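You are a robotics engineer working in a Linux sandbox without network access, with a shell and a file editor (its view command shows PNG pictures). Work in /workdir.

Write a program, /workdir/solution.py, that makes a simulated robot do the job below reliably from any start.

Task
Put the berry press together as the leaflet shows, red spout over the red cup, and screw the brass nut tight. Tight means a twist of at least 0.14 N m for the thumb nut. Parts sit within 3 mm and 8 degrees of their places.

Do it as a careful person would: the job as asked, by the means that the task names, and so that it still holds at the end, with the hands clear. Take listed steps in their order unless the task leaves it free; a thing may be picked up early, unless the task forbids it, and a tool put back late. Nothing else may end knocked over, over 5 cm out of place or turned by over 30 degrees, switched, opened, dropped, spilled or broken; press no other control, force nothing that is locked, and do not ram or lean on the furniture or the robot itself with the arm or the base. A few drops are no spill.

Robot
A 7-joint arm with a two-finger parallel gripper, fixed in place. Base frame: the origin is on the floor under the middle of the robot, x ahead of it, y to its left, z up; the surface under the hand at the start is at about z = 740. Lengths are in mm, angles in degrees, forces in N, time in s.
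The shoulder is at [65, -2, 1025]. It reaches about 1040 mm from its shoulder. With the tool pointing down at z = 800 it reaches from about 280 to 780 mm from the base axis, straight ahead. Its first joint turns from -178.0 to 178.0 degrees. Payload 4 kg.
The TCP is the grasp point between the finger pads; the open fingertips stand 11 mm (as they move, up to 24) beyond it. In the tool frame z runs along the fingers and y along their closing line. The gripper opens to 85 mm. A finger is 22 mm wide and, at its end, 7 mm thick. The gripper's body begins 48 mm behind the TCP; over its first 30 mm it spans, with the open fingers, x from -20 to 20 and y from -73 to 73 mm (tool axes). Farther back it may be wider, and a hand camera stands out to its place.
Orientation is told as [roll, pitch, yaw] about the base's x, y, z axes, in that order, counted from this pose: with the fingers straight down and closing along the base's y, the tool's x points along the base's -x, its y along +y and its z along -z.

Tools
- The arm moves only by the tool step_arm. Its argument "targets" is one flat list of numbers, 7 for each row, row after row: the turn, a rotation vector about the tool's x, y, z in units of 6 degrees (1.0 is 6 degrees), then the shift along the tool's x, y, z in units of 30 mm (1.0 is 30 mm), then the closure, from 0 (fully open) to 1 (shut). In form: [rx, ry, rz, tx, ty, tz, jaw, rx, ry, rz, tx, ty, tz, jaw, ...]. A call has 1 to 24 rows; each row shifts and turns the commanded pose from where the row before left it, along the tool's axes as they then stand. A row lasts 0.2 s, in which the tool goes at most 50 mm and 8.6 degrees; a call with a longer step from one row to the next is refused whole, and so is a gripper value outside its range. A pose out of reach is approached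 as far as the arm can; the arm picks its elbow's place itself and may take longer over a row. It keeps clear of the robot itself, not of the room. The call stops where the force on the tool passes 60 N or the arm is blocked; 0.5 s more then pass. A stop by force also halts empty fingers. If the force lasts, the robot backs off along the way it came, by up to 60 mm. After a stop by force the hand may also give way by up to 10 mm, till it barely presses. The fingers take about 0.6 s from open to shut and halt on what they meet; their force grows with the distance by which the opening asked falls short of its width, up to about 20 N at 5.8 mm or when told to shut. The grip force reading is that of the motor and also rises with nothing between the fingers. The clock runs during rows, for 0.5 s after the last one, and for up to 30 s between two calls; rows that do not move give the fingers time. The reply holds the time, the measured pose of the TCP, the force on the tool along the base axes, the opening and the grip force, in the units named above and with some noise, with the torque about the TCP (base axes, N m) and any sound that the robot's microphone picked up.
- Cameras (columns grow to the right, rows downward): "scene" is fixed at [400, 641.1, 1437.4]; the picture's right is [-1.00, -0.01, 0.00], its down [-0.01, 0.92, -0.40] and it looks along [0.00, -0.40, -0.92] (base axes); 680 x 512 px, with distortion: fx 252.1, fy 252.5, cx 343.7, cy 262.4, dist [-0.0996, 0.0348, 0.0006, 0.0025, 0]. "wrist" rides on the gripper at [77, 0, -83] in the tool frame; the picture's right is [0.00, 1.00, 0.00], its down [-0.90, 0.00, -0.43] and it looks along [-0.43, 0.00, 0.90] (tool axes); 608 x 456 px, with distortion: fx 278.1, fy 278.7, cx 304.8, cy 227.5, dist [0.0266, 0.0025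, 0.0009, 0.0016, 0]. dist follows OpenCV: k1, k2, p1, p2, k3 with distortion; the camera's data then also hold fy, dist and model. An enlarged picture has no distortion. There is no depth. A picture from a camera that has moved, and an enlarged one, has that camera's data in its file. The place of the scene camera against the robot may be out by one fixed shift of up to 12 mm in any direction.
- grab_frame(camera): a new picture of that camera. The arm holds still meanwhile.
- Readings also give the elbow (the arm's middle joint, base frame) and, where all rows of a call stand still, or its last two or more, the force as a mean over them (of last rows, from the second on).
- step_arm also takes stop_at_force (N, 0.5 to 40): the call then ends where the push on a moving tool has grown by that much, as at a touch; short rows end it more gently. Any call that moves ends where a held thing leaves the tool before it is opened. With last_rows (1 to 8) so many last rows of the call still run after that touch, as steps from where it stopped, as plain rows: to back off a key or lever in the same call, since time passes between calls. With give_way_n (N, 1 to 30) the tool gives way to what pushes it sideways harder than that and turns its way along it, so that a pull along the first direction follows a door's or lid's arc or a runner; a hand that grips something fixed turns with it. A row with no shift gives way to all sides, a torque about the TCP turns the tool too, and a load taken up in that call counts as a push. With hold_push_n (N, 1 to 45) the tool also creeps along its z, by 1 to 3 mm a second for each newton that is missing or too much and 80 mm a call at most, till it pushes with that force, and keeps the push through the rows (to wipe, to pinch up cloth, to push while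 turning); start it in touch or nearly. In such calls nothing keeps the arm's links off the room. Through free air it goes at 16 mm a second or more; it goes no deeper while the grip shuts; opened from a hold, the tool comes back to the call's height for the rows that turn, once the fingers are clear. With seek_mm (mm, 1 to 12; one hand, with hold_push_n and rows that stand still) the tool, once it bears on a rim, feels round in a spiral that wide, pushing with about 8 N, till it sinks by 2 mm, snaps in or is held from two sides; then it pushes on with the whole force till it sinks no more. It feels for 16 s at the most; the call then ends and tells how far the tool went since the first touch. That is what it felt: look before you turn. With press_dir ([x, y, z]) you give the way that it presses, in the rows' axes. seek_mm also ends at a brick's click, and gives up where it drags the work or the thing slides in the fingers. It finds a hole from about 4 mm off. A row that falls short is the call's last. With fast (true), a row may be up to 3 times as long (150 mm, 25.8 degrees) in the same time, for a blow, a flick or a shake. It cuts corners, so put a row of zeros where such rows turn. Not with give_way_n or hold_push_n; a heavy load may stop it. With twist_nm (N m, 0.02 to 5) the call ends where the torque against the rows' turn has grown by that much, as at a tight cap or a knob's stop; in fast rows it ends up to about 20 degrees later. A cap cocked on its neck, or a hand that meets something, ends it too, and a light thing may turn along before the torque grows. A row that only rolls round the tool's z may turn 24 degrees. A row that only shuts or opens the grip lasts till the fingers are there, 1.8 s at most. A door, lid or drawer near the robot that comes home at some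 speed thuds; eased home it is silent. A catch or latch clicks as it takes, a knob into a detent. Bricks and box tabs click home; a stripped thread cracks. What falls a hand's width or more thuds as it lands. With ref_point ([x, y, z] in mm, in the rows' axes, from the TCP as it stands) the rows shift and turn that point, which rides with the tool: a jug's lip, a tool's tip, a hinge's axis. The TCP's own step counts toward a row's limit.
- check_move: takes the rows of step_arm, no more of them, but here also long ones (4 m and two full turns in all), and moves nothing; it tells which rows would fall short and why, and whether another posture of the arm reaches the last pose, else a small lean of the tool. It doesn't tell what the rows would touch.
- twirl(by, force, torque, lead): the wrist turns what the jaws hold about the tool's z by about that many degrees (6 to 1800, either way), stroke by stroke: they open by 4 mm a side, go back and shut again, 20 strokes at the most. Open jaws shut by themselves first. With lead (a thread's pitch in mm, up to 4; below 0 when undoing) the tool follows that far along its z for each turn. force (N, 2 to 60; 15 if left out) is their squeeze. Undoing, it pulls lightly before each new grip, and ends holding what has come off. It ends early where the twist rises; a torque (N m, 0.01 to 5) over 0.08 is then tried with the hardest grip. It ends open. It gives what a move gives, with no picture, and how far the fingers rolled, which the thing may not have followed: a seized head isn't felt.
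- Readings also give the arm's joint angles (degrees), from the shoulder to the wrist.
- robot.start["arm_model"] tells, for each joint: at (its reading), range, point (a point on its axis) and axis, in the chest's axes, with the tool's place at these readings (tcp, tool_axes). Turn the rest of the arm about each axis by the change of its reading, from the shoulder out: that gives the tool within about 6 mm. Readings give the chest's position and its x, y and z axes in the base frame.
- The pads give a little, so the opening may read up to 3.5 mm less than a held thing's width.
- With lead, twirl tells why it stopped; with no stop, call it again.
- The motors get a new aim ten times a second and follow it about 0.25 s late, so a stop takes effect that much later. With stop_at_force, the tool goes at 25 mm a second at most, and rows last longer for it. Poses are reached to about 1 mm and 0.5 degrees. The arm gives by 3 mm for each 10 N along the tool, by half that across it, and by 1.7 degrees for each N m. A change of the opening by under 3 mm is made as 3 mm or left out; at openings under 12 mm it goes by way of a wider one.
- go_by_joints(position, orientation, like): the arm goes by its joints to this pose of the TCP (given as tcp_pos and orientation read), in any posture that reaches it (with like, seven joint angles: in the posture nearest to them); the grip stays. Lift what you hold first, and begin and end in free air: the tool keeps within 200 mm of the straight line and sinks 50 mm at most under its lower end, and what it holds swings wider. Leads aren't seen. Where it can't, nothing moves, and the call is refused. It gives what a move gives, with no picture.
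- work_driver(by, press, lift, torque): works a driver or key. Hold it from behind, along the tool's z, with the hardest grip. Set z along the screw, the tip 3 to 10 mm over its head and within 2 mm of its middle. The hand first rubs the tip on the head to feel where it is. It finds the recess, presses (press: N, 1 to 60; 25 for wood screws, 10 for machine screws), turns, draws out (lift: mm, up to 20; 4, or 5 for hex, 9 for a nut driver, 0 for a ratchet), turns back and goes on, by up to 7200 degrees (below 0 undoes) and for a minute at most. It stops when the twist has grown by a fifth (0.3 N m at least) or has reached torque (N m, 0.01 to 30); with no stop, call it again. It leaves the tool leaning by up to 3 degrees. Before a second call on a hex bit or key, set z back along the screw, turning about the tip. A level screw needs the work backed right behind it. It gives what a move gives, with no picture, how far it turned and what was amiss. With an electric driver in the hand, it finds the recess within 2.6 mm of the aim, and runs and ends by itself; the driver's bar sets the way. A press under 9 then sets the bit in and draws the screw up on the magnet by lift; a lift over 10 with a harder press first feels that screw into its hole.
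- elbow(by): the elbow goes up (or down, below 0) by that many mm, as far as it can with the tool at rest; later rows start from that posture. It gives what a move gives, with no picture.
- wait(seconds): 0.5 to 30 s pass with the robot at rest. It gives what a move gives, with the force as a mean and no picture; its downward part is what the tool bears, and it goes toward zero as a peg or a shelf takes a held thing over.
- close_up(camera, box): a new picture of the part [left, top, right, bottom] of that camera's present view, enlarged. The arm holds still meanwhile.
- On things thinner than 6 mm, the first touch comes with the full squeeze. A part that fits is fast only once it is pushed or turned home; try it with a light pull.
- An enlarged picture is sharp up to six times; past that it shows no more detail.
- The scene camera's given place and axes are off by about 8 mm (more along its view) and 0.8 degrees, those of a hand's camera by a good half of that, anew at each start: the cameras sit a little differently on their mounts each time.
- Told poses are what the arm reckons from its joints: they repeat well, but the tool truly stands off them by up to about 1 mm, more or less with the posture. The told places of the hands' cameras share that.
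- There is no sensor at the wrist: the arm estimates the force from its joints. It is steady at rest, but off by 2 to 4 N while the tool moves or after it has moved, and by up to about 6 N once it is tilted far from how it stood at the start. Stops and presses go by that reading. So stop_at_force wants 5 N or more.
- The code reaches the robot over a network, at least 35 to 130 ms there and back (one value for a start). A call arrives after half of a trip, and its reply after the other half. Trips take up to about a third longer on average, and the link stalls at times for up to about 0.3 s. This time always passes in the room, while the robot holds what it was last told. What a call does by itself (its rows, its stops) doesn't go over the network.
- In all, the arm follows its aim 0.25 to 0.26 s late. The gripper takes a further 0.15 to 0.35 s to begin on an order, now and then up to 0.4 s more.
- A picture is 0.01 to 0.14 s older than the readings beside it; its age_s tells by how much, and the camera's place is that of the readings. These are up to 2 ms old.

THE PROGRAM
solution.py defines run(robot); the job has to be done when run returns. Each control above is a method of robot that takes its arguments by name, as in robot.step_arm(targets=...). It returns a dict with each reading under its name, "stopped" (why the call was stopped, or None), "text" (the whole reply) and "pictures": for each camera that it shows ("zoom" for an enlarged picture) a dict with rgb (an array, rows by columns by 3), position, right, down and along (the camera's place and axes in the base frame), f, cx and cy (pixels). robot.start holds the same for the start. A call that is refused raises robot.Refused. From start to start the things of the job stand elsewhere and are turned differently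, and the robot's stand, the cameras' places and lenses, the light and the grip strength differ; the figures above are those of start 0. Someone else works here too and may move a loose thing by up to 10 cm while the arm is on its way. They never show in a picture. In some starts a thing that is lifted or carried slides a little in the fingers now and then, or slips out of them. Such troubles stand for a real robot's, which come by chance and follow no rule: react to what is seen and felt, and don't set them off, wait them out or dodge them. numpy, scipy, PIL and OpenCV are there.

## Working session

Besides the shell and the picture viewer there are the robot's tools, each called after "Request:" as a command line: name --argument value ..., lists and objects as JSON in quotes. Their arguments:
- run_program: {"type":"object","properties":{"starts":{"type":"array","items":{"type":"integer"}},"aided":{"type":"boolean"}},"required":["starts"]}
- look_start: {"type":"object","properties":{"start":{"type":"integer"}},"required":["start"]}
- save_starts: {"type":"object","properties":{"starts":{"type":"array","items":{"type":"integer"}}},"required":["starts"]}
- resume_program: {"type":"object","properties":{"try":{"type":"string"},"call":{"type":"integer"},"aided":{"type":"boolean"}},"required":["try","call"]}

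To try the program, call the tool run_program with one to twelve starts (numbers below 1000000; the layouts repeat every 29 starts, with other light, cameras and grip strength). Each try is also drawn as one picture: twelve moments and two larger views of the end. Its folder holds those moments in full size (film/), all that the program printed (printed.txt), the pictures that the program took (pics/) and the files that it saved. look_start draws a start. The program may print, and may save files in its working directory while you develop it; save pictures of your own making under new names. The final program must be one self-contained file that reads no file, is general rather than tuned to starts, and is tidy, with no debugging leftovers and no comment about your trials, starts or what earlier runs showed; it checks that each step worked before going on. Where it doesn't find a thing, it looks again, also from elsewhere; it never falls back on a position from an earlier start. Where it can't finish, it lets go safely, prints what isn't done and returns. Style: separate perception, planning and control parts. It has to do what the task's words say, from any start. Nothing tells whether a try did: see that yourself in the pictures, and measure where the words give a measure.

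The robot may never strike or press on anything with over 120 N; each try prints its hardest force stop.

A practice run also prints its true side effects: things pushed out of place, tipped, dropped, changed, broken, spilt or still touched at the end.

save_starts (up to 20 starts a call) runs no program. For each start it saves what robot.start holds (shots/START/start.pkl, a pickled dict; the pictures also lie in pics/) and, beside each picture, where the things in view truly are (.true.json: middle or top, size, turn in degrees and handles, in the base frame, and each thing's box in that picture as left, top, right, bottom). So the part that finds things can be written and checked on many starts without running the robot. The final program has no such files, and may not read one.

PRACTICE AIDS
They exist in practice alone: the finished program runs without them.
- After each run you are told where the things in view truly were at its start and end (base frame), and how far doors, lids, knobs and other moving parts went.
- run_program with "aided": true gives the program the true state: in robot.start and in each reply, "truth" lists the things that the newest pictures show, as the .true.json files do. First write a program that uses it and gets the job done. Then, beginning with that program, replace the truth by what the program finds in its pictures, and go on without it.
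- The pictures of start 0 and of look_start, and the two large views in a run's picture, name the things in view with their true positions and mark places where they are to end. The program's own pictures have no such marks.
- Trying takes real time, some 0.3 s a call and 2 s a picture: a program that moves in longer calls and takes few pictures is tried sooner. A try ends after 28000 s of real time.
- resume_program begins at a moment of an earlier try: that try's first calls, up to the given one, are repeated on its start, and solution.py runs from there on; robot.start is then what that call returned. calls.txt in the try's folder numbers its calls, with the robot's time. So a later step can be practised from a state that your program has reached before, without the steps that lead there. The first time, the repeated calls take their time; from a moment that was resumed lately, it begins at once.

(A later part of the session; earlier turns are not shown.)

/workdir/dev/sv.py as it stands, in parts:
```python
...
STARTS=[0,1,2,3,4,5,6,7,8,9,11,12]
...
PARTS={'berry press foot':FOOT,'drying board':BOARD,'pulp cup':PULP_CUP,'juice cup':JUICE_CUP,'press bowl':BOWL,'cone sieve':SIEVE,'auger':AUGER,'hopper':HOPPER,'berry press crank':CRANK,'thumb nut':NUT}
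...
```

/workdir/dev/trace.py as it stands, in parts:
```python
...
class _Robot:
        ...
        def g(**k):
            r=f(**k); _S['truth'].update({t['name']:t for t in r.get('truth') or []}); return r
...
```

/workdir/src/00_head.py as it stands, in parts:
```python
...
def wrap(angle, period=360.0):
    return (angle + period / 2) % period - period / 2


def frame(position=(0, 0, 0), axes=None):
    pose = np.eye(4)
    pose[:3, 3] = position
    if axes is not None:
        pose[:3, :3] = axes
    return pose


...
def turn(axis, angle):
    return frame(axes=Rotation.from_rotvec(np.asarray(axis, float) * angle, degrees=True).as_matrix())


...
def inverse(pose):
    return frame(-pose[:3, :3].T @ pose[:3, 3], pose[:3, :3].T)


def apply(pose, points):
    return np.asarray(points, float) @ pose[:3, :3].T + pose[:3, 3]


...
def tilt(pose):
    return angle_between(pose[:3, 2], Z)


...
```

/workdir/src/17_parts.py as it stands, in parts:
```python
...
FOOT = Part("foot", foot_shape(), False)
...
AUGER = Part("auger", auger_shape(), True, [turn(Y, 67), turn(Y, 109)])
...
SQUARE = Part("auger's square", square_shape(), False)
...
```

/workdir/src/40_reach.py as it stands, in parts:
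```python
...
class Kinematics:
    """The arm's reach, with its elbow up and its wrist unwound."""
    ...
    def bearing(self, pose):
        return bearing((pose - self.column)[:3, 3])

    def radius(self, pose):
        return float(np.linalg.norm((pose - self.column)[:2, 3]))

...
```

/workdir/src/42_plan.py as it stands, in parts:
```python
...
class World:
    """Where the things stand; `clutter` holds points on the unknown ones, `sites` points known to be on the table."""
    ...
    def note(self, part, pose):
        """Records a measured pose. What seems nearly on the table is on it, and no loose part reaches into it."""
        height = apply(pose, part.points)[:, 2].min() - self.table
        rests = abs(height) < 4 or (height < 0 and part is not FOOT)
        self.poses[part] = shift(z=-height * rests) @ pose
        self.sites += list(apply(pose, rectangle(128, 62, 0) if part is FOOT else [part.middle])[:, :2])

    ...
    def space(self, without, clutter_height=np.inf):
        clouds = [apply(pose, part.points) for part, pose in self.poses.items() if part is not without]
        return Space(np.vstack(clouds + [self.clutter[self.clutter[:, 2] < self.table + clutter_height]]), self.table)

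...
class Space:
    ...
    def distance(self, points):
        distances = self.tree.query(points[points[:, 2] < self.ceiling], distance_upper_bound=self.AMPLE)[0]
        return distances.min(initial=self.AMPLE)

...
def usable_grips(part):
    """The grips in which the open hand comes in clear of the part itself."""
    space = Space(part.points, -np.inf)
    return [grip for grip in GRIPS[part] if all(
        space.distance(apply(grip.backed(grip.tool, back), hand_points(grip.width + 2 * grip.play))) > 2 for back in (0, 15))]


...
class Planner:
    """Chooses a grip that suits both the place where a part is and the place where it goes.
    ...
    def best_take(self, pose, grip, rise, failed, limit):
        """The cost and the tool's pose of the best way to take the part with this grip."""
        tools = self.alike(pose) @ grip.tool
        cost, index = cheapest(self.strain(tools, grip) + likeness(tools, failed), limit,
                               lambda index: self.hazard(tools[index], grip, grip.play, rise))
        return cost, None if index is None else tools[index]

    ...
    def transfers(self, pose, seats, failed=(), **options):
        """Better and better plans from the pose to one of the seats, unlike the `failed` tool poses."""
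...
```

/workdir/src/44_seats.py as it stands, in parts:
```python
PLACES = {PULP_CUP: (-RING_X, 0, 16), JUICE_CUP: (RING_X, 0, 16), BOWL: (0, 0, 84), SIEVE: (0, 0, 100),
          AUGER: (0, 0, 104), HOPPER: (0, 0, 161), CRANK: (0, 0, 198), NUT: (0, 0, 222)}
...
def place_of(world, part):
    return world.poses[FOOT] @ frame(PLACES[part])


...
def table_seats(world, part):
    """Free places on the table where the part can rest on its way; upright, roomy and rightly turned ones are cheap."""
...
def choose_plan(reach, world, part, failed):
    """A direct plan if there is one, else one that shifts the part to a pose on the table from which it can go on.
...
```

Request:
run_program --starts '[15,16,17,18,19,20,21,22]' --aided false

```text
start 15: the program ran to its end; ended at 976 s after 491 calls; force stops 0; side effects: none; picture: runs/028_start15/film.png
truly, at the start (base frame, mm): berry press foot middle [435.0, 601.0, 854.0], turned -41.0 degrees; pulp cup middle [203.0, 480.0, 769.0], turned -147.0 degrees; juice cup middle [411.0, 448.0, 769.0], turned 140.0 degrees; press bowl middle [205.0, 776.0, 773.0], turned 47.0 degrees; cone sieve middle [117.0, 623.0, 774.0], turned -67.0 degrees; auger middle [472.0, 350.0, 806.0], turned -40.0 degrees; hopper middle [592.0, 431.0, 755.0], turned 147.0 degrees; berry press crank middle [297.0, 481.0, 762.0], turned 140.0 degrees; thumb nut middle [409.0, 298.0, 749.0], turned 71.0 degrees; drying board middle [489.0, 335.0, 763.0], turned -40.0 degrees; egg box lid middle [630.0, 36.0, 814.0], turned to -0.0 degrees (shut 0.0, open 150.0); egg box middle [629.0, 35.0, 773.0], turned 145.0 degrees
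truly, at the end (base frame, mm): berry press foot middle [435.0, 601.0, 854.0], turned -41.0 degrees; pulp cup middle [368.0, 661.0, 785.0], turned -158.0 degrees; juice cup middle [504.0, 542.0, 785.0], turned -156.0 degrees; press bowl middle [434.0, 603.0, 857.0], turned -41.0 degrees; cone sieve middle [435.0, 601.0, 874.0], turned -170.0 degrees; auger middle [434.0, 601.0, 898.0], turned -52.0 degrees; hopper middle [435.0, 602.0, 916.0], turned 135.0 degrees; berry press crank middle [469.0, 628.0, 957.0], turned 38.0 degrees; thumb nut middle [435.0, 601.0, 964.0], turned 30.0 degrees; drying board middle [489.0, 335.0, 763.0], turned -40.0 degrees; leaflet middle [583.0, 760.0, 873.0], turned -45.0 degrees
truly, parts that move: egg box lid turns from 0 (shut) to 150 (open) degrees: -0 at the start, -0 to -0 on the way, -0 at the end
The press is put together and its nut is tight.
None 124

start 16: the program ran to its end; ended at 1087 s after 502 calls; force stops 0; side effects: none; picture: runs/028_start16/film.png
truly, at the start (base frame, mm): berry press foot middle [360.0, 451.0, 854.0], turned -54.0 degrees; pulp cup middle [79.0, 416.0, 769.0], turned 125.0 degrees; juice cup middle [309.0, 289.0, 769.0], turned 101.0 degrees; press bowl middle [142.0, 621.0, 773.0], turned 97.0 degrees; cone sieve middle [33.0, 506.0, 774.0], turned -136.0 degrees; auger middle [464.0, 233.0, 772.0], turned 6.0 degrees; hopper middle [549.0, 251.0, 755.0], turned -58.0 degrees; berry press crank middle [212.0, 365.0, 762.0], turned 105.0 degrees; thumb nut middle [589.0, 354.0, 749.0], turned 121.0 degrees; drying board middle [427.0, 134.0, 763.0], turned -51.0 degrees; egg box lid middle [594.0, -141.0, 814.0], turned to -0.0 degrees (shut 0.0,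 open 150.0); egg box middle [594.0, -142.0, 773.0], turned 145.0 degrees
truly, at the end (base frame, mm): berry press foot middle [360.0, 451.0, 854.0], turned -54.0 degrees; pulp cup middle [308.0, 524.0, 785.0], turned -19.0 degrees; juice cup middle [412.0, 377.0, 785.0], turned 47.0 degrees; press bowl middle [359.0, 451.0, 857.0], turned -55.0 degrees; cone sieve middle [359.0, 450.0, 874.0], turned 109.0 degrees; auger middle [360.0, 451.0, 898.0], turned 114.0 degrees; hopper middle [359.0, 451.0, 916.0], turned -23.0 degrees; berry press crank middle [378.0, 411.0, 957.0], turned -66.0 degrees; thumb nut middle [360.0, 451.0, 964.0], turned -158.0 degrees; leaflet middle [490.0, 627.0, 873.0], turned -42.0 degrees; orange feeding bottle middle [74.0, 760.0, 799.0], turned -45.0 degrees; green hood middle [-14.0, 679.0, 765.0], turned -45.0 degrees
truly, parts that move: egg box lid turns from 0 (shut) to 150 (open) degrees: -0 at the start, -0 to -0 on the way, -0 at the end
The press is put together and its nut is tight.
None 136

start 17: the program ran to its end; ended at 1002 s after 512 calls; force stops 0; side effects: none; picture: runs/028_start17/film.png
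truly, at the start (base frame, mm): berry press foot middle [350.0, 573.0, 854.0], turned 144.0 degrees; pulp cup middle [202.0, 512.0, 769.0], turned 74.0 degrees; juice cup middle [243.0, 393.0, 769.0], turned 173.0 degrees; press bowl middle [179.0, 775.0, 773.0], turned -47.0 degrees; cone sieve middle [89.0, 629.0, 774.0], turned -129.0 degrees; auger middle [397.0, 230.0, 794.0], turned -172.0 degrees; hopper middle [527.0, 408.0, 755.0], turned 43.0 degrees; berry press crank middle [18.0, 715.0, 762.0], turned 61.0 degrees; thumb nut middle [322.0, 415.0, 749.0], turned 128.0 degrees; egg box lid middle [594.0, 0.0, 814.0], turned to -0.0 degrees (shut 0.0, open 150.0); egg box middle [594.0, 0.0, 773.0], turned 145.0 degrees; drying board middle [444.0, 298.0, 763.0], turned -45.0 degrees
truly, at the end (base frame, mm): berry press foot middle [350.0, 573.0, 854.0], turned 144.0 degrees; pulp cup middle [423.0, 520.0, 785.0], turned 38.0 degrees; juice cup middle [277.0, 626.0, 785.0], turned -103.0 degrees; press bowl middle [351.0, 572.0, 857.0], turned 143.0 degrees; cone sieve middle [350.0, 573.0, 874.0], turned 135.0 degrees; auger middle [350.0, 573.0, 898.0], turned -90.0 degrees; hopper middle [350.0, 573.0, 916.0], turned 83.0 degrees; berry press crank middle [349.0, 616.0, 957.0], turned 90.0 degrees; thumb nut middle [350.0, 573.0, 964.0], turned 167.0 degrees; drying board middle [444.0, 298.0, 763.0], turned -45.0 degrees; leaflet middle [463.0, 759.0, 873.0], turned -40.0 degrees
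truly, parts that move: egg box lid turns from 0 (shut) to 150 (open) degrees: -0 at the start, -0 to -0 on the way, -0 at the end
The press is put together and its nut is tight.
None 132

start 18: the program ran to its end; ended at 979 s after 481 calls; force stops 0; side effects: none; picture: runs/028_start18/film.png
truly, at the start (base frame, mm): berry press foot middle [463.0, 478.0, 854.0], turned -35.0 degrees; pulp cup middle [284.0, 460.0, 769.0], turned -23.0 degrees; juice cup middle [419.0, 254.0, 769.0], turned -18.0 degrees; press bowl middle [295.0, 680.0, 773.0], turned 152.0 degrees; cone sieve middle [157.0, 535.0, 774.0], turned 36.0 degrees; auger middle [468.0, 114.0, 794.0], turned -154.0 degrees; hopper middle [597.0, 260.0, 755.0], turned -20.0 degrees; berry press crank middle [365.0, 362.0, 762.0], turned 0.0 degrees; thumb nut middle [733.0, 280.0, 749.0], turned -117.0 degrees
truly, at the end (base frame, mm): berry press foot middle [462.0, 478.0, 854.0], turned -35.0 degrees; pulp cup middle [390.0, 530.0, 785.0], turned -14.0 degrees; juice cup middle [536.0, 426.0, 785.0], turned -23.0 degrees; press bowl middle [461.0, 478.0, 857.0], turned -33.0 degrees; cone sieve middle [463.0, 477.0, 874.0], turned -31.0 degrees; auger middle [462.0, 478.0, 898.0], turned -71.0 degrees; hopper middle [462.0, 477.0, 916.0], turned -26.0 degrees; berry press crank middle [503.0, 492.0, 957.0], turned 19.0 degrees; thumb nut middle [462.0, 478.0, 964.0], turned -92.0 degrees; leaflet middle [638.0, 622.0, 873.0], turned -45.0 degrees
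truly, parts that move: egg box lid turns from 0 (shut) to 150 (open) degrees: -0 at the start, -0 to -0 on the way, -0 at the end
The press is put together and its nut is tight.
None 127

start 19: the program ran to its end; ended at 1055 s after 497 calls; force stops 0; side effects: none; picture: runs/028_start19/film.png
truly, at the start (base frame, mm): berry press foot middle [423.0, 454.0, 854.0], turned -39.0 degrees; pulp cup middle [219.0, 318.0, 769.0], turned -7.0 degrees; juice cup middle [384.0, 264.0, 769.0], turned -39.0 degrees; press bowl middle [220.0, 705.0, 773.0], turned 42.0 degrees; cone sieve middle [99.0, 515.0, 774.0], turned 175.0 degrees; auger middle [534.0, 257.0, 794.0], turned -45.0 degrees; hopper middle [624.0, 335.0, 755.0], turned -43.0 degrees; berry press crank middle [296.0, 365.0, 762.0], turned -50.0 degrees; thumb nut middle [308.0, 247.0, 749.0], turned -20.0 degrees; egg box lid middle [630.0, -106.0, 814.0], turned to -0.0 degrees (shut 0.0, open 150.0); egg box middle [629.0, -106.0, 773.0], turned 145.0 degrees; drying board middle [479.0, 192.0, 763.0], turned -45.0 degrees
truly, at the end (base frame, mm): berry press foot middle [423.0, 454.0, 854.0], turned -39.0 degrees; pulp cup middle [354.0, 510.0, 785.0], turned 30.0 degrees; juice cup middle [493.0, 398.0, 785.0], turned -63.0 degrees; press bowl middle [421.0, 454.0, 857.0], turned -39.0 degrees; cone sieve middle [423.0, 453.0, 874.0], turned 63.0 degrees; auger middle [423.0, 454.0, 898.0], turned 19.0 degrees; hopper middle [423.0, 453.0, 916.0], turned 9.0 degrees; berry press crank middle [437.0, 413.0, 957.0], turned -71.0 degrees; thumb nut middle [423.0, 454.0, 964.0], turned 94.0 degrees; leaflet middle [559.0, 644.0, 873.0], turned -46.0 degrees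; drying board middle [479.0, 192.0, 763.0], turned -45.0 degrees
truly, parts that move: egg box lid turns from 0 (shut) to 150 (open) degrees: -0 at the start, -0 to -0 on the way, -0 at the end
The press is put together and its nut is tight.
None 133

start 20: the program ran to its end; ended at 1106 s after 511 calls; force stops 0; side effects: none; picture: runs/028_start20/film.png
truly, at the start (base frame, mm): berry press foot middle [409.0, 512.0, 854.0], turned 130.0 degrees; pulp cup middle [199.0, 462.0, 769.0], turned 168.0 degrees; juice cup middle [418.0, 316.0, 769.0], turned 15.0 degrees; press bowl middle [221.0, 678.0, 773.0], turned -114.0 degrees; cone sieve middle [113.0, 545.0, 774.0], turned -158.0 degrees; auger middle [605.0, 275.0, 775.0], turned 158.0 degrees; hopper middle [643.0, 336.0, 755.0], turned -42.0 degrees; berry press crank middle [326.0, 420.0, 762.0], turned -62.0 degrees; thumb nut middle [329.0, 293.0, 749.0], turned -79.0 degrees; drying board middle [515.0, 228.0, 763.0], turned -45.0 degrees; egg box lid middle [665.0, -70.0, 814.0], turned to -0.0 degrees (shut 0.0, open 150.0); egg box middle [665.0, -71.0, 773.0], turned 145.0 degrees
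truly, at the end (base frame, mm): berry press foot middle [409.0, 512.0, 854.0], turned 130.0 degrees; pulp cup middle [467.0, 443.0, 785.0], turned 103.0 degrees; juice cup middle [352.0, 581.0, 785.0], turned 40.0 degrees; press bowl middle [410.0, 510.0, 857.0], turned 130.0 degrees; cone sieve middle [410.0, 511.0, 874.0], turned 107.0 degrees; auger middle [409.0, 511.0, 898.0], turned -172.0 degrees; hopper middle [410.0, 511.0, 916.0], turned -47.0 degrees; berry press crank middle [367.0, 505.0, 957.0], turned -172.0 degrees; thumb nut middle [409.0, 512.0, 964.0], turned -67.0 degrees; leaflet middle [581.0, 665.0, 873.0], turned -40.0 degrees; drying board middle [515.0, 228.0, 763.0], turned -45.0 degrees
truly, parts that move: egg box lid turns from 0 (shut) to 150 (open) degrees: -0 at the start, -0 to -0 on the way, -0 at the end
The press is put together and its nut is tight.
['it is no longer where it was'] 208

start 21: the program ran to its end; ended at 1088 s after 493 calls; force stops 0; side effects: none; picture: runs/028_start21/film.png
truly, at the start (base frame, mm): berry press foot middle [429.0, 462.0, 854.0], turned -58.0 degrees; pulp cup middle [173.0, 382.0, 769.0], turned -101.0 degrees; juice cup middle [412.0, 256.0, 769.0], turned 69.0 degrees; press bowl middle [225.0, 625.0, 773.0], turned -15.0 degrees; cone sieve middle [100.0, 502.0, 774.0], turned -38.0 degrees; auger middle [494.0, 72.0, 794.0], turned 141.0 degrees; hopper middle [601.0, 321.0, 755.0], turned -59.0 degrees; berry press crank middle [294.0, 340.0, 762.0], turned -103.0 degrees; thumb nut middle [612.0, 135.0, 754.0], turned 77.0 degrees; drying board middle [539.0, 172.0, 763.0], turned -59.0 degrees
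truly, at the end (base frame, mm): berry press foot middle [429.0, 462.0, 854.0], turned -57.0 degrees; pulp cup middle [382.0, 538.0, 785.0], turned 127.0 degrees; juice cup middle [478.0, 386.0, 785.0], turned 57.0 degrees; press bowl middle [428.0, 463.0, 857.0], turned -58.0 degrees; cone sieve middle [429.0, 462.0, 874.0], turned -139.0 degrees; auger middle [429.0, 462.0, 898.0], turned 127.0 degrees; hopper middle [429.0, 462.0, 916.0], turned -27.0 degrees; berry press crank middle [456.0, 428.0, 957.0], turned -53.0 degrees; thumb nut middle [429.0, 462.0, 964.0], turned 34.0 degrees; leaflet middle [570.0, 622.0, 873.0], turned -43.0 degrees; drying board middle [539.0, 172.0, 763.0], turned -59.0 degrees
truly, parts that move: egg box lid turns from 0 (shut) to 150 (open) degrees: -0 at the start, -0 to -0 on the way, -0 at the end
The press is put together and its nut is tight.
None 155

start 22: the program ran to its end; ended at 1064 s after 492 calls; force stops 0; side effects: none; picture: runs/028_start22/film.png
truly, at the start (base frame, mm): berry press foot middle [487.0, 560.0, 854.0], turned -42.0 degrees; pulp cup middle [339.0, 331.0, 769.0], turned -38.0 degrees; juice cup middle [375.0, 414.0, 769.0], turned -157.0 degrees; press bowl middle [305.0, 703.0, 773.0], turned -109.0 degrees; cone sieve middle [141.0, 614.0, 774.0], turned 49.0 degrees; auger middle [475.0, 339.0, 806.0], turned -111.0 degrees; hopper middle [641.0, 411.0, 755.0], turned -51.0 degrees; berry press crank middle [263.0, 502.0, 762.0], turned -87.0 degrees; thumb nut middle [442.0, 235.0, 749.0], turned 86.0 degrees; green hood middle [92.0, 785.0, 765.0], turned -45.0 degrees
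truly, at the end (base frame, mm): berry press foot middle [488.0, 560.0, 854.0], turned -42.0 degrees; pulp cup middle [421.0, 619.0, 785.0], turned 10.0 degrees; juice cup middle [555.0, 499.0, 785.0], turned 177.0 degrees; press bowl middle [487.0, 561.0, 857.0], turned -42.0 degrees; cone sieve middle [488.0, 561.0, 874.0], turned -51.0 degrees; auger middle [488.0, 560.0, 898.0], turned -136.0 degrees; hopper middle [488.0, 561.0, 916.0], turned -33.0 degrees; berry press crank middle [457.0, 530.0, 957.0], turned -136.0 degrees; thumb nut middle [488.0, 560.0, 964.0], turned 167.0 degrees; drying board middle [456.0, 332.0, 763.0], turned -52.0 degrees; leaflet middle [642.0, 689.0, 873.0], turned -45.0 degrees
truly, parts that move: egg box lid turns from 0 (shut) to 150 (open) degrees: -0 at the start, -0 to -0 on the way, -0 at the end
The press is put together and its nut is tight.
None 173
```

```bash
cd /workdir; for s in 15 16 17 18 19 20 21 22; do echo "== $s"; grep -h "twist\|MISHAP\|REFUSED\|sound\|PLAN" runs/028_start$s/log.txt | cut -c1-150; done
```

```text
== 15
[115] PLAN pulp cup c0.5 -44/20>-46/20 d0 S0 play10 seat(367.3 660.3 756.0)
[180] PLAN juice cup c0.2 -37/20>28/20 d0 S0 play10 seat(502.8 541.9 756.0)
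[243] PLAN bowl c2.3 31/40>-37/40 d0 S0 play9 seat(435.1 601.1 824.0)
[315] PLAN sieve c8.6 39/40>-37/40 d8 S0 play9 seat(435.1 601.1 840.0)
[399] PLAN auger c2.0 35/25>6/25 d0 S0 play12 seat(435.1 601.1 844.0)
[467] PLAN hopper c0.1 48/37>16/37 d0 S0 play9 seat(435.1 601.1 901.0)
[553] PLAN crank c11.4 82/19>-19/20 d4 S1 play10 seat(435.1 601.1 938.0)
[631] PLAN nut c0.0 65/17>6/18 d0 S0 play10 seat(435.1 601.1 962.0)
[961] twist 0.22 True 1.0 the twist at the wrist rose to the torque asked for
== 16
[129] PLAN pulp cup c0.9 63/20>-59/20 d0 S0 play10 seat(307.7 524.0 756.0)
[202] PLAN juice cup c0.6 102/35>49/35 d0 S0 play10 seat(412.4 377.6 756.0)
[265] PLAN bowl c3.6 48/40>-81/40 d0 S0 play9 seat(360.1 450.8 824.0)
[288]   REFUSED go_by_joints it found no way there; nothing moved (59 46 -8 84 -49 41 100) (82 42 -0 55 38 95 -107)
[345] PLAN sieve c8.9 46/40>-33/40 d8 S0 play9 seat(360.1 450.8 840.0)
[366]   REFUSED go_by_joints it found no way there; nothing moved (60 34 -13 111 -63 33 119) (81 13 -2 103 46 55 -87)
[433] PLAN auger c2.7 6/28>55/70 d0 S0 play12 seat(360.1 450.8 844.0)
[561] PLAN hopper c0.3 -37/37>-30/37 d0 S0 play9 seat(360.1 450.8 901.0)
[650] PLAN crank c9.0 41/20>-120/20 d0 S0 play10 seat(360.1 450.8 938.0)
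[731] PLAN nut c0.0 -64/8>-6/8 d0 S0 play10 seat(360.1 450.8 962.0)
[1062] twist 0.22 True 0.0 the twist at the wrist rose to the torque asked for
== 17
[126] PLAN pulp cup c0.2 46/20>29/20 d0 S0 play10 seat(423.0 519.7 756.0)
[187] PLAN juice cup c0.5 -35/5>43/5 d0 S0 play10 seat(277.5 625.7 756.0)
[256] PLAN bowl c7.6 35/40>-109/40 d0 S4 play9 seat(241.7 394.8 740.0)
[319] PLAN bowl c2.7 59/40>54/40 d0 S0 play9 seat(350.2 572.7 824.0)
[384] PLAN sieve c8.1 36/40>-37/40 d8 S0 play9 seat(350.2 572.7 840.0)
[404]   REFUSED go_by_joints it found no way there; nothing moved (61 42 -14 94 -52 27 94) (82 27 -5 82 45 60 -81)
[458] PLAN auger c2.0 -50/25>6/25 d0 S0 play12 seat(350.2 572.7 844.0)
[537] PLAN hopper c0.1 -37/37>-19/37 d0 S0 play9 seat(350.2 572.7 901.0)
[611] PLAN crank c6.0 -34/0>30/0 d0 S1 play10 seat(350.2 572.7 938.0)
[675] PLAN nut c0.0 -28/8>6/8 d0 S0 play10 seat(350.2 572.7 962.0)
[984] twist 0.22 True 2.0 the twist at the wrist rose to the torque asked for
== 18
[120] PLAN pulp cup c0.3 -49/20>-34/20 d0 S0 play10 seat(389.4 530.1 756.0)
[215] PLAN juice cup c0.4 55/20>43/20 d0 S0 play10 seat(535.9 425.4 756.0)
[282] PLAN bowl c32.1 97/30>-72/30 d36 S0 play9 seat(462.6 477.7 824.0)
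[366] PLAN sieve c8.6 -1/40>-38/40 d8 S0 play9 seat(462.6 477.7 840.0)
[390]   REFUSED go_by_joints it found no way there; nothing moved (77 27 2 126 2 -14 -3) (73 26 0 83 43 59 -81)
[444] PLAN auger c2.0 -46/25>5/25 d0 S0 play12 seat(462.6 477.7 844.0)
[516] PLAN hopper c0.1 45/37>14/37 d0 S0 play9 seat(462.6 477.7 901.0)
[593] PLAN crank c8.2 -54/0>-30/0 d0 S1 play10 seat(462.6 477.7 938.0)
[659] PLAN nut c0.0 7/6>5/8 d0 S0 play10 seat(462.6 477.7 962.0)
[962] twist 0.22 True 17.0 the twist at the wrist rose to the torque asked for
== 19
[138] PLAN pulp cup c0.4 -79/20>-39/20 d0 S0 play10 seat(352.1 510.0 756.0)
[213] PLAN juice cup c0.4 66/20>39/20 d0 S0 play10 seat(492.8 397.7 756.0)
[279] PLAN bowl c3.4 28/40>-26/40 d0 S0 play9 seat(422.5 453.8 824.0)
[358] PLAN sieve c8.6 38/40>-43/40 d8 S0 play9 seat(422.5 453.8 840.0)
[379]   REFUSED go_by_joints it found no way there; nothing moved (52 33 -16 114 -71 26 120) (77 23 0 87 43 64 -88)
[435] PLAN auger c2.0 -44/25>0/25 d0 S0 play12 seat(422.5 453.8 844.0)
[515] PLAN hopper c0.3 -42/37>-9/37 d0 S0 play9 seat(422.5 453.8 901.0)
[619] PLAN crank c5.9 67/1>58/0 d0 S1 play10 seat(422.5 453.8 938.0)
[694] PLAN nut c0.0 -105/9>0/8 d0 S0 play10 seat(422.5 453.8 962.0)
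[1039] twist 0.22 True 0.0 the twist at the wrist rose to the torque asked for
== 20
[125] PLAN pulp cup c0.1 62/20>23/20 d0 S0 play10 seat(467.6 442.6 756.0)
[197] PLAN juice cup c0.7 -57/20>-53/20 d0 S0 play10 seat(351.6 580.3 756.0)
[269] PLAN bowl c2.5 52/40>-43/40 d0 S0 play9 seat(409.6 511.5 824.0)
[285] MISHAP it is no longer where it was
[352]   REFUSED go_by_joints it found no way there; nothing moved (73 27 2 66 -0 91 7) (82 18 -40 102 62 65 -102)
[386] PLAN bowl c3.0 45/40>-59/40 d0 S0 play9 seat(409.6 511.5 824.0)
[466] PLAN sieve c7.9 39/40>-28/40 d8 S0 play9 seat(409.6 511.5 840.0)
[547] PLAN auger c2.0 18/10>-1/55 d0 S0 play12 seat(409.6 511.5 844.0)
[573]   REFUSED go_by_joints it found no way there; nothing moved (29 54 -2 31 5 103 17) (40 10 -2 115 -81 10 89)
[623] PLAN hopper c0.0 41/37>9/37 d0 S0 play9 seat(409.6 511.5 901.0)
[719] PLAN crank c7.8 57/20>-48/20 d0 S1 play10 seat(409.6 511.5 938.0)
[785] PLAN nut c0.0 -2/1>-1/0 d0 S0 play10 seat(409.6 511.5 962.0)
[1089] twist 0.22 True 1.0 the twist at the wrist rose to the torque asked for
== 21
[122] PLAN pulp cup c0.8 62/20>-57/20 d0 S0 play10 seat(381.1 537.6 756.0)
[219] PLAN juice cup c0.3 54/20>35/20 d0 S0 play10 seat(477.9 385.9 756.0)
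[284] PLAN bowl c2.3 49/40>30/40 d0 S0 play9 seat(429.5 461.8 824.0)
[351] PLAN sieve c8.8 39/40>-31/40 d8 S0 play9 seat(429.5 461.8 840.0)
[372]   REFUSED go_by_joints it found no way there; nothing moved (51 32 -15 116 -71 26 122) (74 17 0 96 43 52 -79)
[449] PLAN auger c2.0 51/25>-4/25 d0 S0 play12 seat(429.5 461.8 844.0)
[564] PLAN hopper c0.0 -26/37>-13/37 d0 S0 play9 seat(429.5 461.8 901.0)
[651] PLAN crank c5.1 -71/0>-13/0 d0 S0 play10 seat(429.5 461.8 938.0)
[723] PLAN nut c2.6 -26/15>-12/90 d0 S0 play10 seat(429.5 461.8 962.0)
[1070] twist 0.22 True 2.0 the twist at the wrist rose to the torque asked for
== 22
[8]   REFUSED go_by_joints it found no way there; nothing moved (84 3 -9 103 1 44 -1) (82 4 -30 102 4 44 -3)
[132] PLAN pulp cup c0.4 -80/20>-42/20 d0 S0 play10 seat(420.5 619.5 756.0)
[207] PLAN juice cup c0.3 53/20>33/20 d0 S0 play10 seat(554.7 499.5 756.0)
[266] PLAN bowl c2.5 -43/40>43/40 d0 S0 play9 seat(487.6 559.5 824.0)
[350] PLAN sieve c8.3 41/40>-32/40 d8 S0 play9 seat(487.6 559.5 840.0)
[468] PLAN auger c2.0 36/25>-4/25 d0 S0 play12 seat(487.6 559.5 844.0)
[566] PLAN hopper c0.0 -16/37>-15/37 d0 S0 play9 seat(487.6 559.5 901.0)
[652] PLAN crank c7.3 23/10>-9/10 d0 S2 play10 seat(487.6 559.5 938.0)
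[723] PLAN nut c0.0 -62/19>-4/18 d0 S0 play10 seat(487.6 559.5 962.0)
[1048] twist 0.22 True 1.0 the twist at the wrist rose to the torque asked for
```

View /workdir/runs/028_start22/film.png

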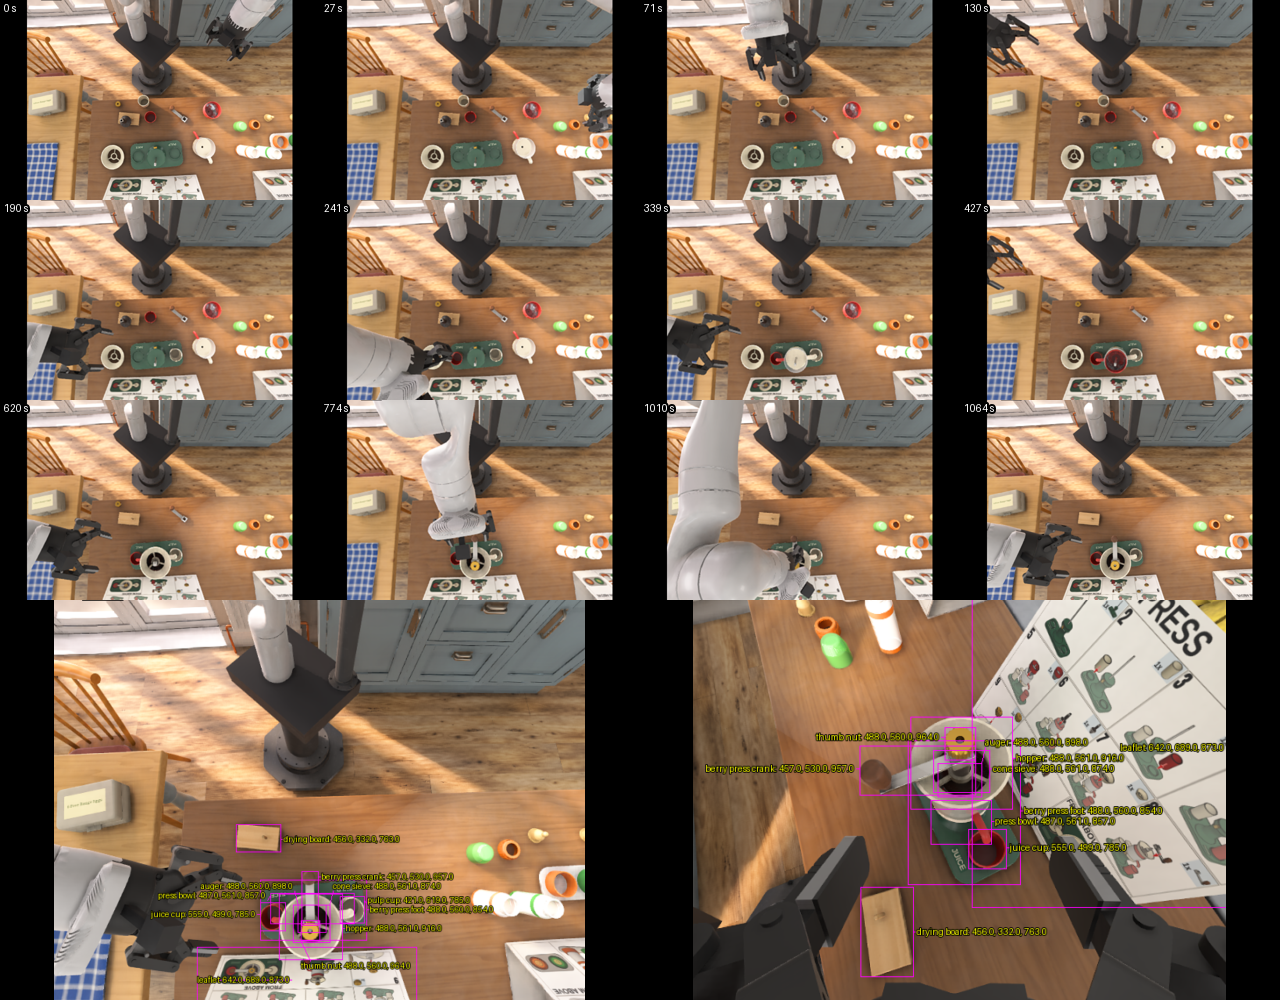

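```bash
cd /workdir; cat dev/sv.py | head -40; cat src/15_shapes.py; cat > dev/p6.py <<'E'
"""Random dropped poses: diagnose NONE. seed n part kind"""
exec(open('/workdir/dev/sv.py').read())
rng=np.random.default_rng(int(sys.argv[1]))
def load(s):
    W,C=pickle.load(open(f'/workdir/dev/world{s}.pkl','rb')); K=Kinematics(pickle.load(open(f'/workdir/shots/{s}/start.pkl','rb')))
    w=World(740); [w.note(p,W[p.name]) for p in PARTS.values()]; L=apply(inverse(w.poses[FOOT]),C); w.clutter=C[(np.abs(L[:,0])>160)|(np.abs(L[:,1])>90)]
    return K,w
for spec in sys.argv[3:]:
    name,kind=spec.split(':'); part=[p for p in PLACES if p.name.startswith(name)][0]
    rs=[r for r in part.rests if round(tilt(r))==int(kind)]
    for n in range(int(sys.argv[2])):
        s=rng.choice(STARTS); K,w=load(s); t0=time.time()
        for p in PLACES:
            home=apply(w.poses[p],p.middle)
            if p is part: break
            w.poses[p]=place_of(w,p)
        w.poses[SQUARE]=w.poses[AUGER]; sp=w.space(part)
        while True:
            a=rng.random(); c=home*a+(1-a)*w.poses[FOOT][:3,3]+rng.normal(size=3)*50
            pose=frame((c[0],c[1],740))@turn(Z,rng.random()*360)@rs[rng.integers(len(rs))]
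            if sp.distance(apply(pose,part.points))>3 and np.any(np.abs(apply(inverse(w.poses[FOOT]),c)[:2])>(128,62)): break
        w.poses[part]=pose; d=f'{spec} {s} r{K.radius(pose):.0f} b{K.bearing(pose):.0f} ax{wrap(bearing(pose[:3,2])-K.bearing(pose)):.0f} gap{sp.distance(apply(pose,part.points)):.0f}: '
        for step in range(6):
            pl=choose_plan(K,w,part,[])
            if pl is None:
                P=Planner(K,w,part,0,36); ps=w.poses[part]
                tk=[(g,P.best_take(ps,g,50,[],np.inf)[1]) for g in usable_grips(part)]; tk=[(g,t) for g,t in tk if t is not None]
                rests=table_seats(w,part); puts={round(tilt(p.seat.pose)) for k in {round(tilt(r.pose)) for r in rests} for p in P.transfers(ps,[r for r in rests if round(tilt(r.pose))==k])}
                d+=f'NONE takes {len(tk)} {[int(g.width) for g,_ in tk][:5]} rests {len(rests)} puts {puts}'; break
            w.poses[part]=pl.seat.pose
            if pl.seat.gates: d+=f'P{pl.drop}'; break
            d+=f'{tilt(pl.seat.pose):.0f}'+(f'd{pl.drop}' if pl.drop else '')+'>'
        print(d,f'{time.time()-t0:.0f}s',flush=True)
E
export OMP_NUM_THREADS=1; (timeout 500 python dev/p6.py 1 6 sieve:90 sieve:61 > /tmp/a.txt 2>&1 &  timeout 500 python dev/p6.py 2 6 sieve:180 hopper:58 bowl:90 > /tmp/b.txt 2>&1; wait); cat /tmp/a.txt /tmp/b.txt
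```

```text
import glob,json,pickle,time,sys
for f in sorted(glob.glob('/workdir/src/[0-5]*.py')): exec(open(f).read())
CAM=frame((76.8,0,-82.5),Rotation.from_matrix(np.array([[0,1,0],[-.9028,0,-.43],[-.43,0,.9028]]).T).as_matrix())
def pic(f):
    d=json.load(open(f[:-4]+'.json')); d['rgb']=cv2.imread(f)[...,::-1].copy(); return d
def survey(s,run='017',n=9):
    mount=np.eye(4); vs=[]
    for f in sorted(glob.glob(f'/workdir/runs/{run}_start{s}/pics/*_wrist.png'))[1:n+1]:
        v=View(pic(f),mount); v.tool=v.told@inverse(CAM); v.screens=[hand_shape(85)[0].at(v.tool)]; vs.append(v)
    return vs,mount,json.load(open(f'/workdir/runs/{run}_start{s}/truth.json'))
SHAPES={'berry press foot':foot_shape(),'pulp cup':cup_shape(CREAM),'juice cup':cup_shape(RED),'press bowl':bowl_shape(),'cone sieve':sieve_shape(),'auger':auger_shape(),'hopper':hopper_shape(),'berry press crank':crank_shape(),'thumb nut':nut_shape()}
def true_pose(t):
    return shift(t['centre'][0],t['centre'][1],t['foot_top_z'][0])@turn(Z,t['yaw'])@shift({'berry press crank':-42,'press bowl':2,'auger':-1}.get(t['name'],0))
STARTS=[0,1,2,3,4,5,6,7,8,9,11,12]
def overlay(v,items,k=1.5):
    im=cv2.resize(v.rgb[...,::-1],None,fx=k,fy=k,interpolation=cv2.INTER_CUBIC)
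    for mesh,pose in items:
        p,w=visible_edges(mesh,pose,v,600)
        for u in ((v.project(apply(pose,p))+0.5)*k-0.5).round().astype(int): im[u[1]:u[1]+1,u[0]:u[0]+1]=(255,0,255)
    return im
PARTS={'berry press foot':FOOT,'drying board':BOARD,'pulp cup':PULP_CUP,'juice cup':JUICE_CUP,'press bowl':BOWL,'cone sieve':SIEVE,'auger':AUGER,'hopper':HOPPER,'berry press crank':CRANK,'thumb nut':NUT}
MOUNTS=pickle.load(open('/workdir/dev/mounts.pkl','rb'))
ALL={p.name:p for p in (*PARTS.values(),ROD,SQUARE)}
def record(run,k):
    """A traced fit: its dict with real Views."""
    d=pickle.load(open(f'/workdir/runs/{run}/o{k:03d}.pkl','rb')); fs=[f for f in sorted(glob.glob(f'/workdir/runs/{run}/pics/*.png'),key=lambda f:int(f.split('/')[-1].split('_')[0])) if '/000_' not in f]
    d['part']=ALL[d['part']]; w=World(740); w.poses={ALL[n]:q for n,q in d['world'].items()}; vs=[]
    for i,T,op in d['views']:
        v=View(pic(fs[i-1]),d['mount'],[hand_shape(min(op+1,85))[0].at(T)]+w.meshes(d['pose'],d['part'])); v.tool=T; v.file=fs[i-1]; vs.append(v)
    d['views']=vs; d['world']=w; d['tag']=glob.glob(f'/workdir/runs/{run}/o{k:03d}_*.jpg')[0].split('_',4)[-1][:-4] if True else ''
    return d

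GREEN, RED, CREAM, DARK, BRASS, BIRCH, WOOD, STEEL, CLEAR, GAUZE = range(10)
RING_X = 90.0
ROD_TOP = 227.5
CAMERA = np.array([77.0, 0, -83])


def rod_shape(bottom):
    return lathe([(4, bottom), (4, ROD_TOP - 2.5), (2.9, ROD_TOP), (0, ROD_TOP)], STEEL, 24)


def foot_shape():
    """Origin under the rod, x towards the juice ring, the key on the -y side."""
    plate = loft([rounded(128, 62, 30, 0), rounded(128, 62, 30, 13), rounded(126, 60, 28, 15),
                  rounded(0, 0, 0, 15)], GREEN)
    ring = lathe([(29, 14), (29, 20), (27, 20), (27, 14)], GREEN, 32)
    column = lathe([(46, 14), (46, 15), (31, 29), (29, 39), (31, 64), (40, 79), (40, 92), (38, 94), (0, 94)], GREEN)
    key = loft([rectangle(6.5, 4, 76.5), rectangle(6.5, 4, 87), rectangle(5, 2.5, 90), rectangle(0, 0, 90)], BRASS)
    return plate + ring.at(shift(RING_X)) + ring.at(shift(-RING_X)) + column + rod_shape(93) + key.at(shift(y=-43))


def cup_shape(colour):
    return lathe([(0, 0), (24.2, 0), (28, 58), (25.4, 58), (22.3, 3), (0, 3)], colour)


def bowl_shape():
    """The red spout points along x."""
    body = lathe([(4.6, 16), (4.6, 12), (41, 12), (41, 0), (46.5, 0), (46.5, 15), (46.3, 66.4), (43.9, 66.4), (42.9, 16),
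                  (4.6, 16), (4.6, 12)], [CREAM] * 5 + [CLEAR] * 3 + [CREAM] * 2)
    return body + pipe([(44, 27), (74, 21), (84, 11)], 6, RED) + pipe([(-44, 30), (-76, 23), (-83, 13)], 9.3, CREAM)


def sieve_shape():
    return lathe([(4.8, 3), (4.8, 0), (20.2, 0), (21.2, 3), (40, 38), (42.2, 38), (42.2, 68), (39.7, 68), (39.7, 38),
                  (18.8, 3), (4.8, 3), (4.8, 0)], [RED] * 3 + [GAUZE] + [RED] * 4 + [GAUZE] + [RED] * 2)


def square_shape():
    """The auger's driving end, in the auger's frame."""
    return loft([rectangle(7, 7, 93), rectangle(7, 7, 106), rectangle(5.8, 5.8, 108), rectangle(0, 0, 108)], STEEL)


def auger_shape():
    """Only what looks the same from all sides has edges."""
    core = lathe([(0, 0), (10.5, 0), (26, 43), (11, 56), (11, 94), (0, 94)], DARK, 40)
    flight = lathe([(11, 4), (15, 6), (28, 36), (25, 39)], DARK, 24).blank()
    return core + flight + square_shape().blank() + lathe([(4.5, 108.1), (4.4, 108.1), (4.4, 108)], STEEL, 24)


def hopper_shape():
    funnel = lathe([(34.7, 8), (34.7, 0), (38.3, 0), (38.6, 5), (57.3, 30.6), (53.4, 30.6), (34.7, 8), (34.7, 0)], CREAM)
    return funnel + lathe([(11.4, 9.5), (11.4, 0), (16, 0), (16, 9.5), (11.4, 9.5), (11.4, 0)], CREAM, 32)


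def crank_shape():
    """Origin under the socket, the arm along x."""
    socket = loft([rectangle(s, s, z) for s, z in ((7.3, 15), (7.3, 0), (12.6, 0), (12.6, 15), (7.3, 15), (7.3, 0))], STEEL)
    knob = lathe([(5, 5), (11.8, 22), (11.8, 39), (10.6, 43), (7, 45), (0, 45)], WOOD, 24)
    return socket + box((12, -7.8, 0), (93, 7.8, 4), STEEL) + knob.at(shift(84.7))


def nut_shape():
    return lathe([(4.5, 19), (4.5, 0), (9.2, 0), (9.2, 5), (13.5, 5), (14.7, 7), (14.7, 17), (13.5, 19), (4.5, 19), (4.5, 0)],
                 BRASS, 32)


def board_shape():
    """The drying board with its peg."""
    return box((-55, -30, 0), (55, 30, 12), BIRCH) + lathe([(3, 11), (3, 47), (0, 47)], BIRCH, 12).at(shift(-22))


def fingertip_reach(opening):
    """How far the fingertips stand beyond the TCP; they swing outward as they shut."""
    return float(np.sqrt(57.5 ** 2 - (opening / 2 - 5.5) ** 2)) - 33.0


def pads_shape():
    """The ends of the wide open fingers, in the tool frame."""
    pad = box((-11, 42.6, -26), (11, 49, 10.5), DARK)
    return pad + pad.at(turn(Z, 180))


def hand_shape(opening):
    """The gripper, its camera and the wrist, in the tool frame."""
    tip, y = fingertip_reach(opening), opening / 2
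    knuckle = np.array([0, 55 + opening * 0.085, -64 - opening * 0.275])
    finger = box((-11, y, tip - 38), (11, y + 7.5, tip), DARK) + box((-8, y + 7, tip - 45), (8, y + 14, tip - 4), DARK)
    for start, end, width in (((0, y + 8, tip - 42), (0, y + 26, tip - 51), 14), ((0, y + 26, tip - 51), knuckle, 14),
                              ((0, y + 8, tip - 44), (0, 13, -78), 20)):
        way = np.array(end, float) - start
        link = box((-width, -6, -5), (width, 6, np.linalg.norm(way) + 5), DARK)
        finger += link.at(frame(start) @ turn(X, -np.degrees(np.arctan2(way[1], way[2]))))
    palm = loft([rectangle(30, 42, -90), rectangle(20, 40, -78), rectangle(16, 26, -48), rectangle(0, 0, -48)], DARK)
    wrist = lathe([(47, -360), (47, -150), (39, -125), (39, -80), (0, -80)], DARK, 12)
    fittings = box((-60, -20, -120), (-36, 20, -72), DARK) + box((38, -47, -175), (82, 47, -125), DARK)
    camera = box((-17, -17, -32), (17, 17, -1), DARK).at(frame(CAMERA) @ turn(Y, -25.5))
    return finger + finger.at(turn(Z, 180)) + palm + wrist + fittings, camera

sieve:90 5 r509 b83 ax-111 gap14: P8 3s
sieve:90 3 r606 b62 ax57 gap13: NONE takes 0 [] rests 125 puts set() 1s
sieve:90 9 r693 b91 ax159 gap14: P8 3s
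sieve:90 11 r546 b79 ax84 gap14: NONE takes 0 [] rests 125 puts set() 3s
sieve:90 12 r594 b88 ax-25 gap14: NONE takes 0 [] rests 123 puts set() 1s
sieve:90 6 r618 b71 ax153 gap14: P8 1s
sieve:61 2 r588 b82 ax168 gap14: P8 5s
sieve:61 11 r570 b66 ax172 gap6: P8 3s
sieve:61 3 r534 b91 ax-79 gap14: P8 3s
sieve:61 5 r542 b78 ax-76 gap14: P8 2s
sieve:61 1 r678 b66 ax-170 gap4: P8 7s
sieve:61 5 r607 b93 ax-113 gap14: P8 2s
sieve:180 11 r577 b76 ax-76 gap14: NONE takes 1 [44] rests 125 puts {90} 11s
sieve:180 3 r626 b69 ax-69 gap14: NONE takes 1 [44] rests 125 puts {90} 9s
sieve:180 2 r432 b84 ax-84 gap14: NONE takes 1 [44] rests 125 puts set() 13s
sieve:180 5 r558 b80 ax-80 gap14: NONE takes 1 [44] rests 125 puts {90} 9s
sieve:180 0 r645 b71 ax-71 gap14: NONE takes 1 [44] rests 125 puts {90} 7s
sieve:180 9 r690 b91 ax-91 gap14: NONE takes 1 [44] rests 125 puts set() 16s
hopper:58 9 r446 b40 ax48 gap14: P0 1s
hopper:58 6 r635 b24 ax-6 gap14: NONE takes 0 [] rests 125 puts set() 0s
hopper:58 12 r569 b45 ax-137 gap14: P0 0s
hopper:58 6 r614 b25 ax36 gap14: P0 0s
hopper:58 3 r618 b29 ax124 gap14: P0 0s
hopper:58 7 r615 b30 ax79 gap14: P0 0s
bowl:90 7 r685 b69 ax16 gap14: 90>P0 14s
bowl:90 4 r824 b38 ax156 gap14: NONE takes 0 [] rests 201 puts set() 4s
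bowl:90 5 r773 b86 ax169 gap14: P0 2s
bowl:90 8 r685 b70 ax66 gap14: NONE takes 0 [] rests 108 puts set() 3s
bowl:90 3 r639 b68 ax139 gap14: 0>P0 6s
bowl:90 12 r803 b77 ax137 gap7: 0>P0 5s
```

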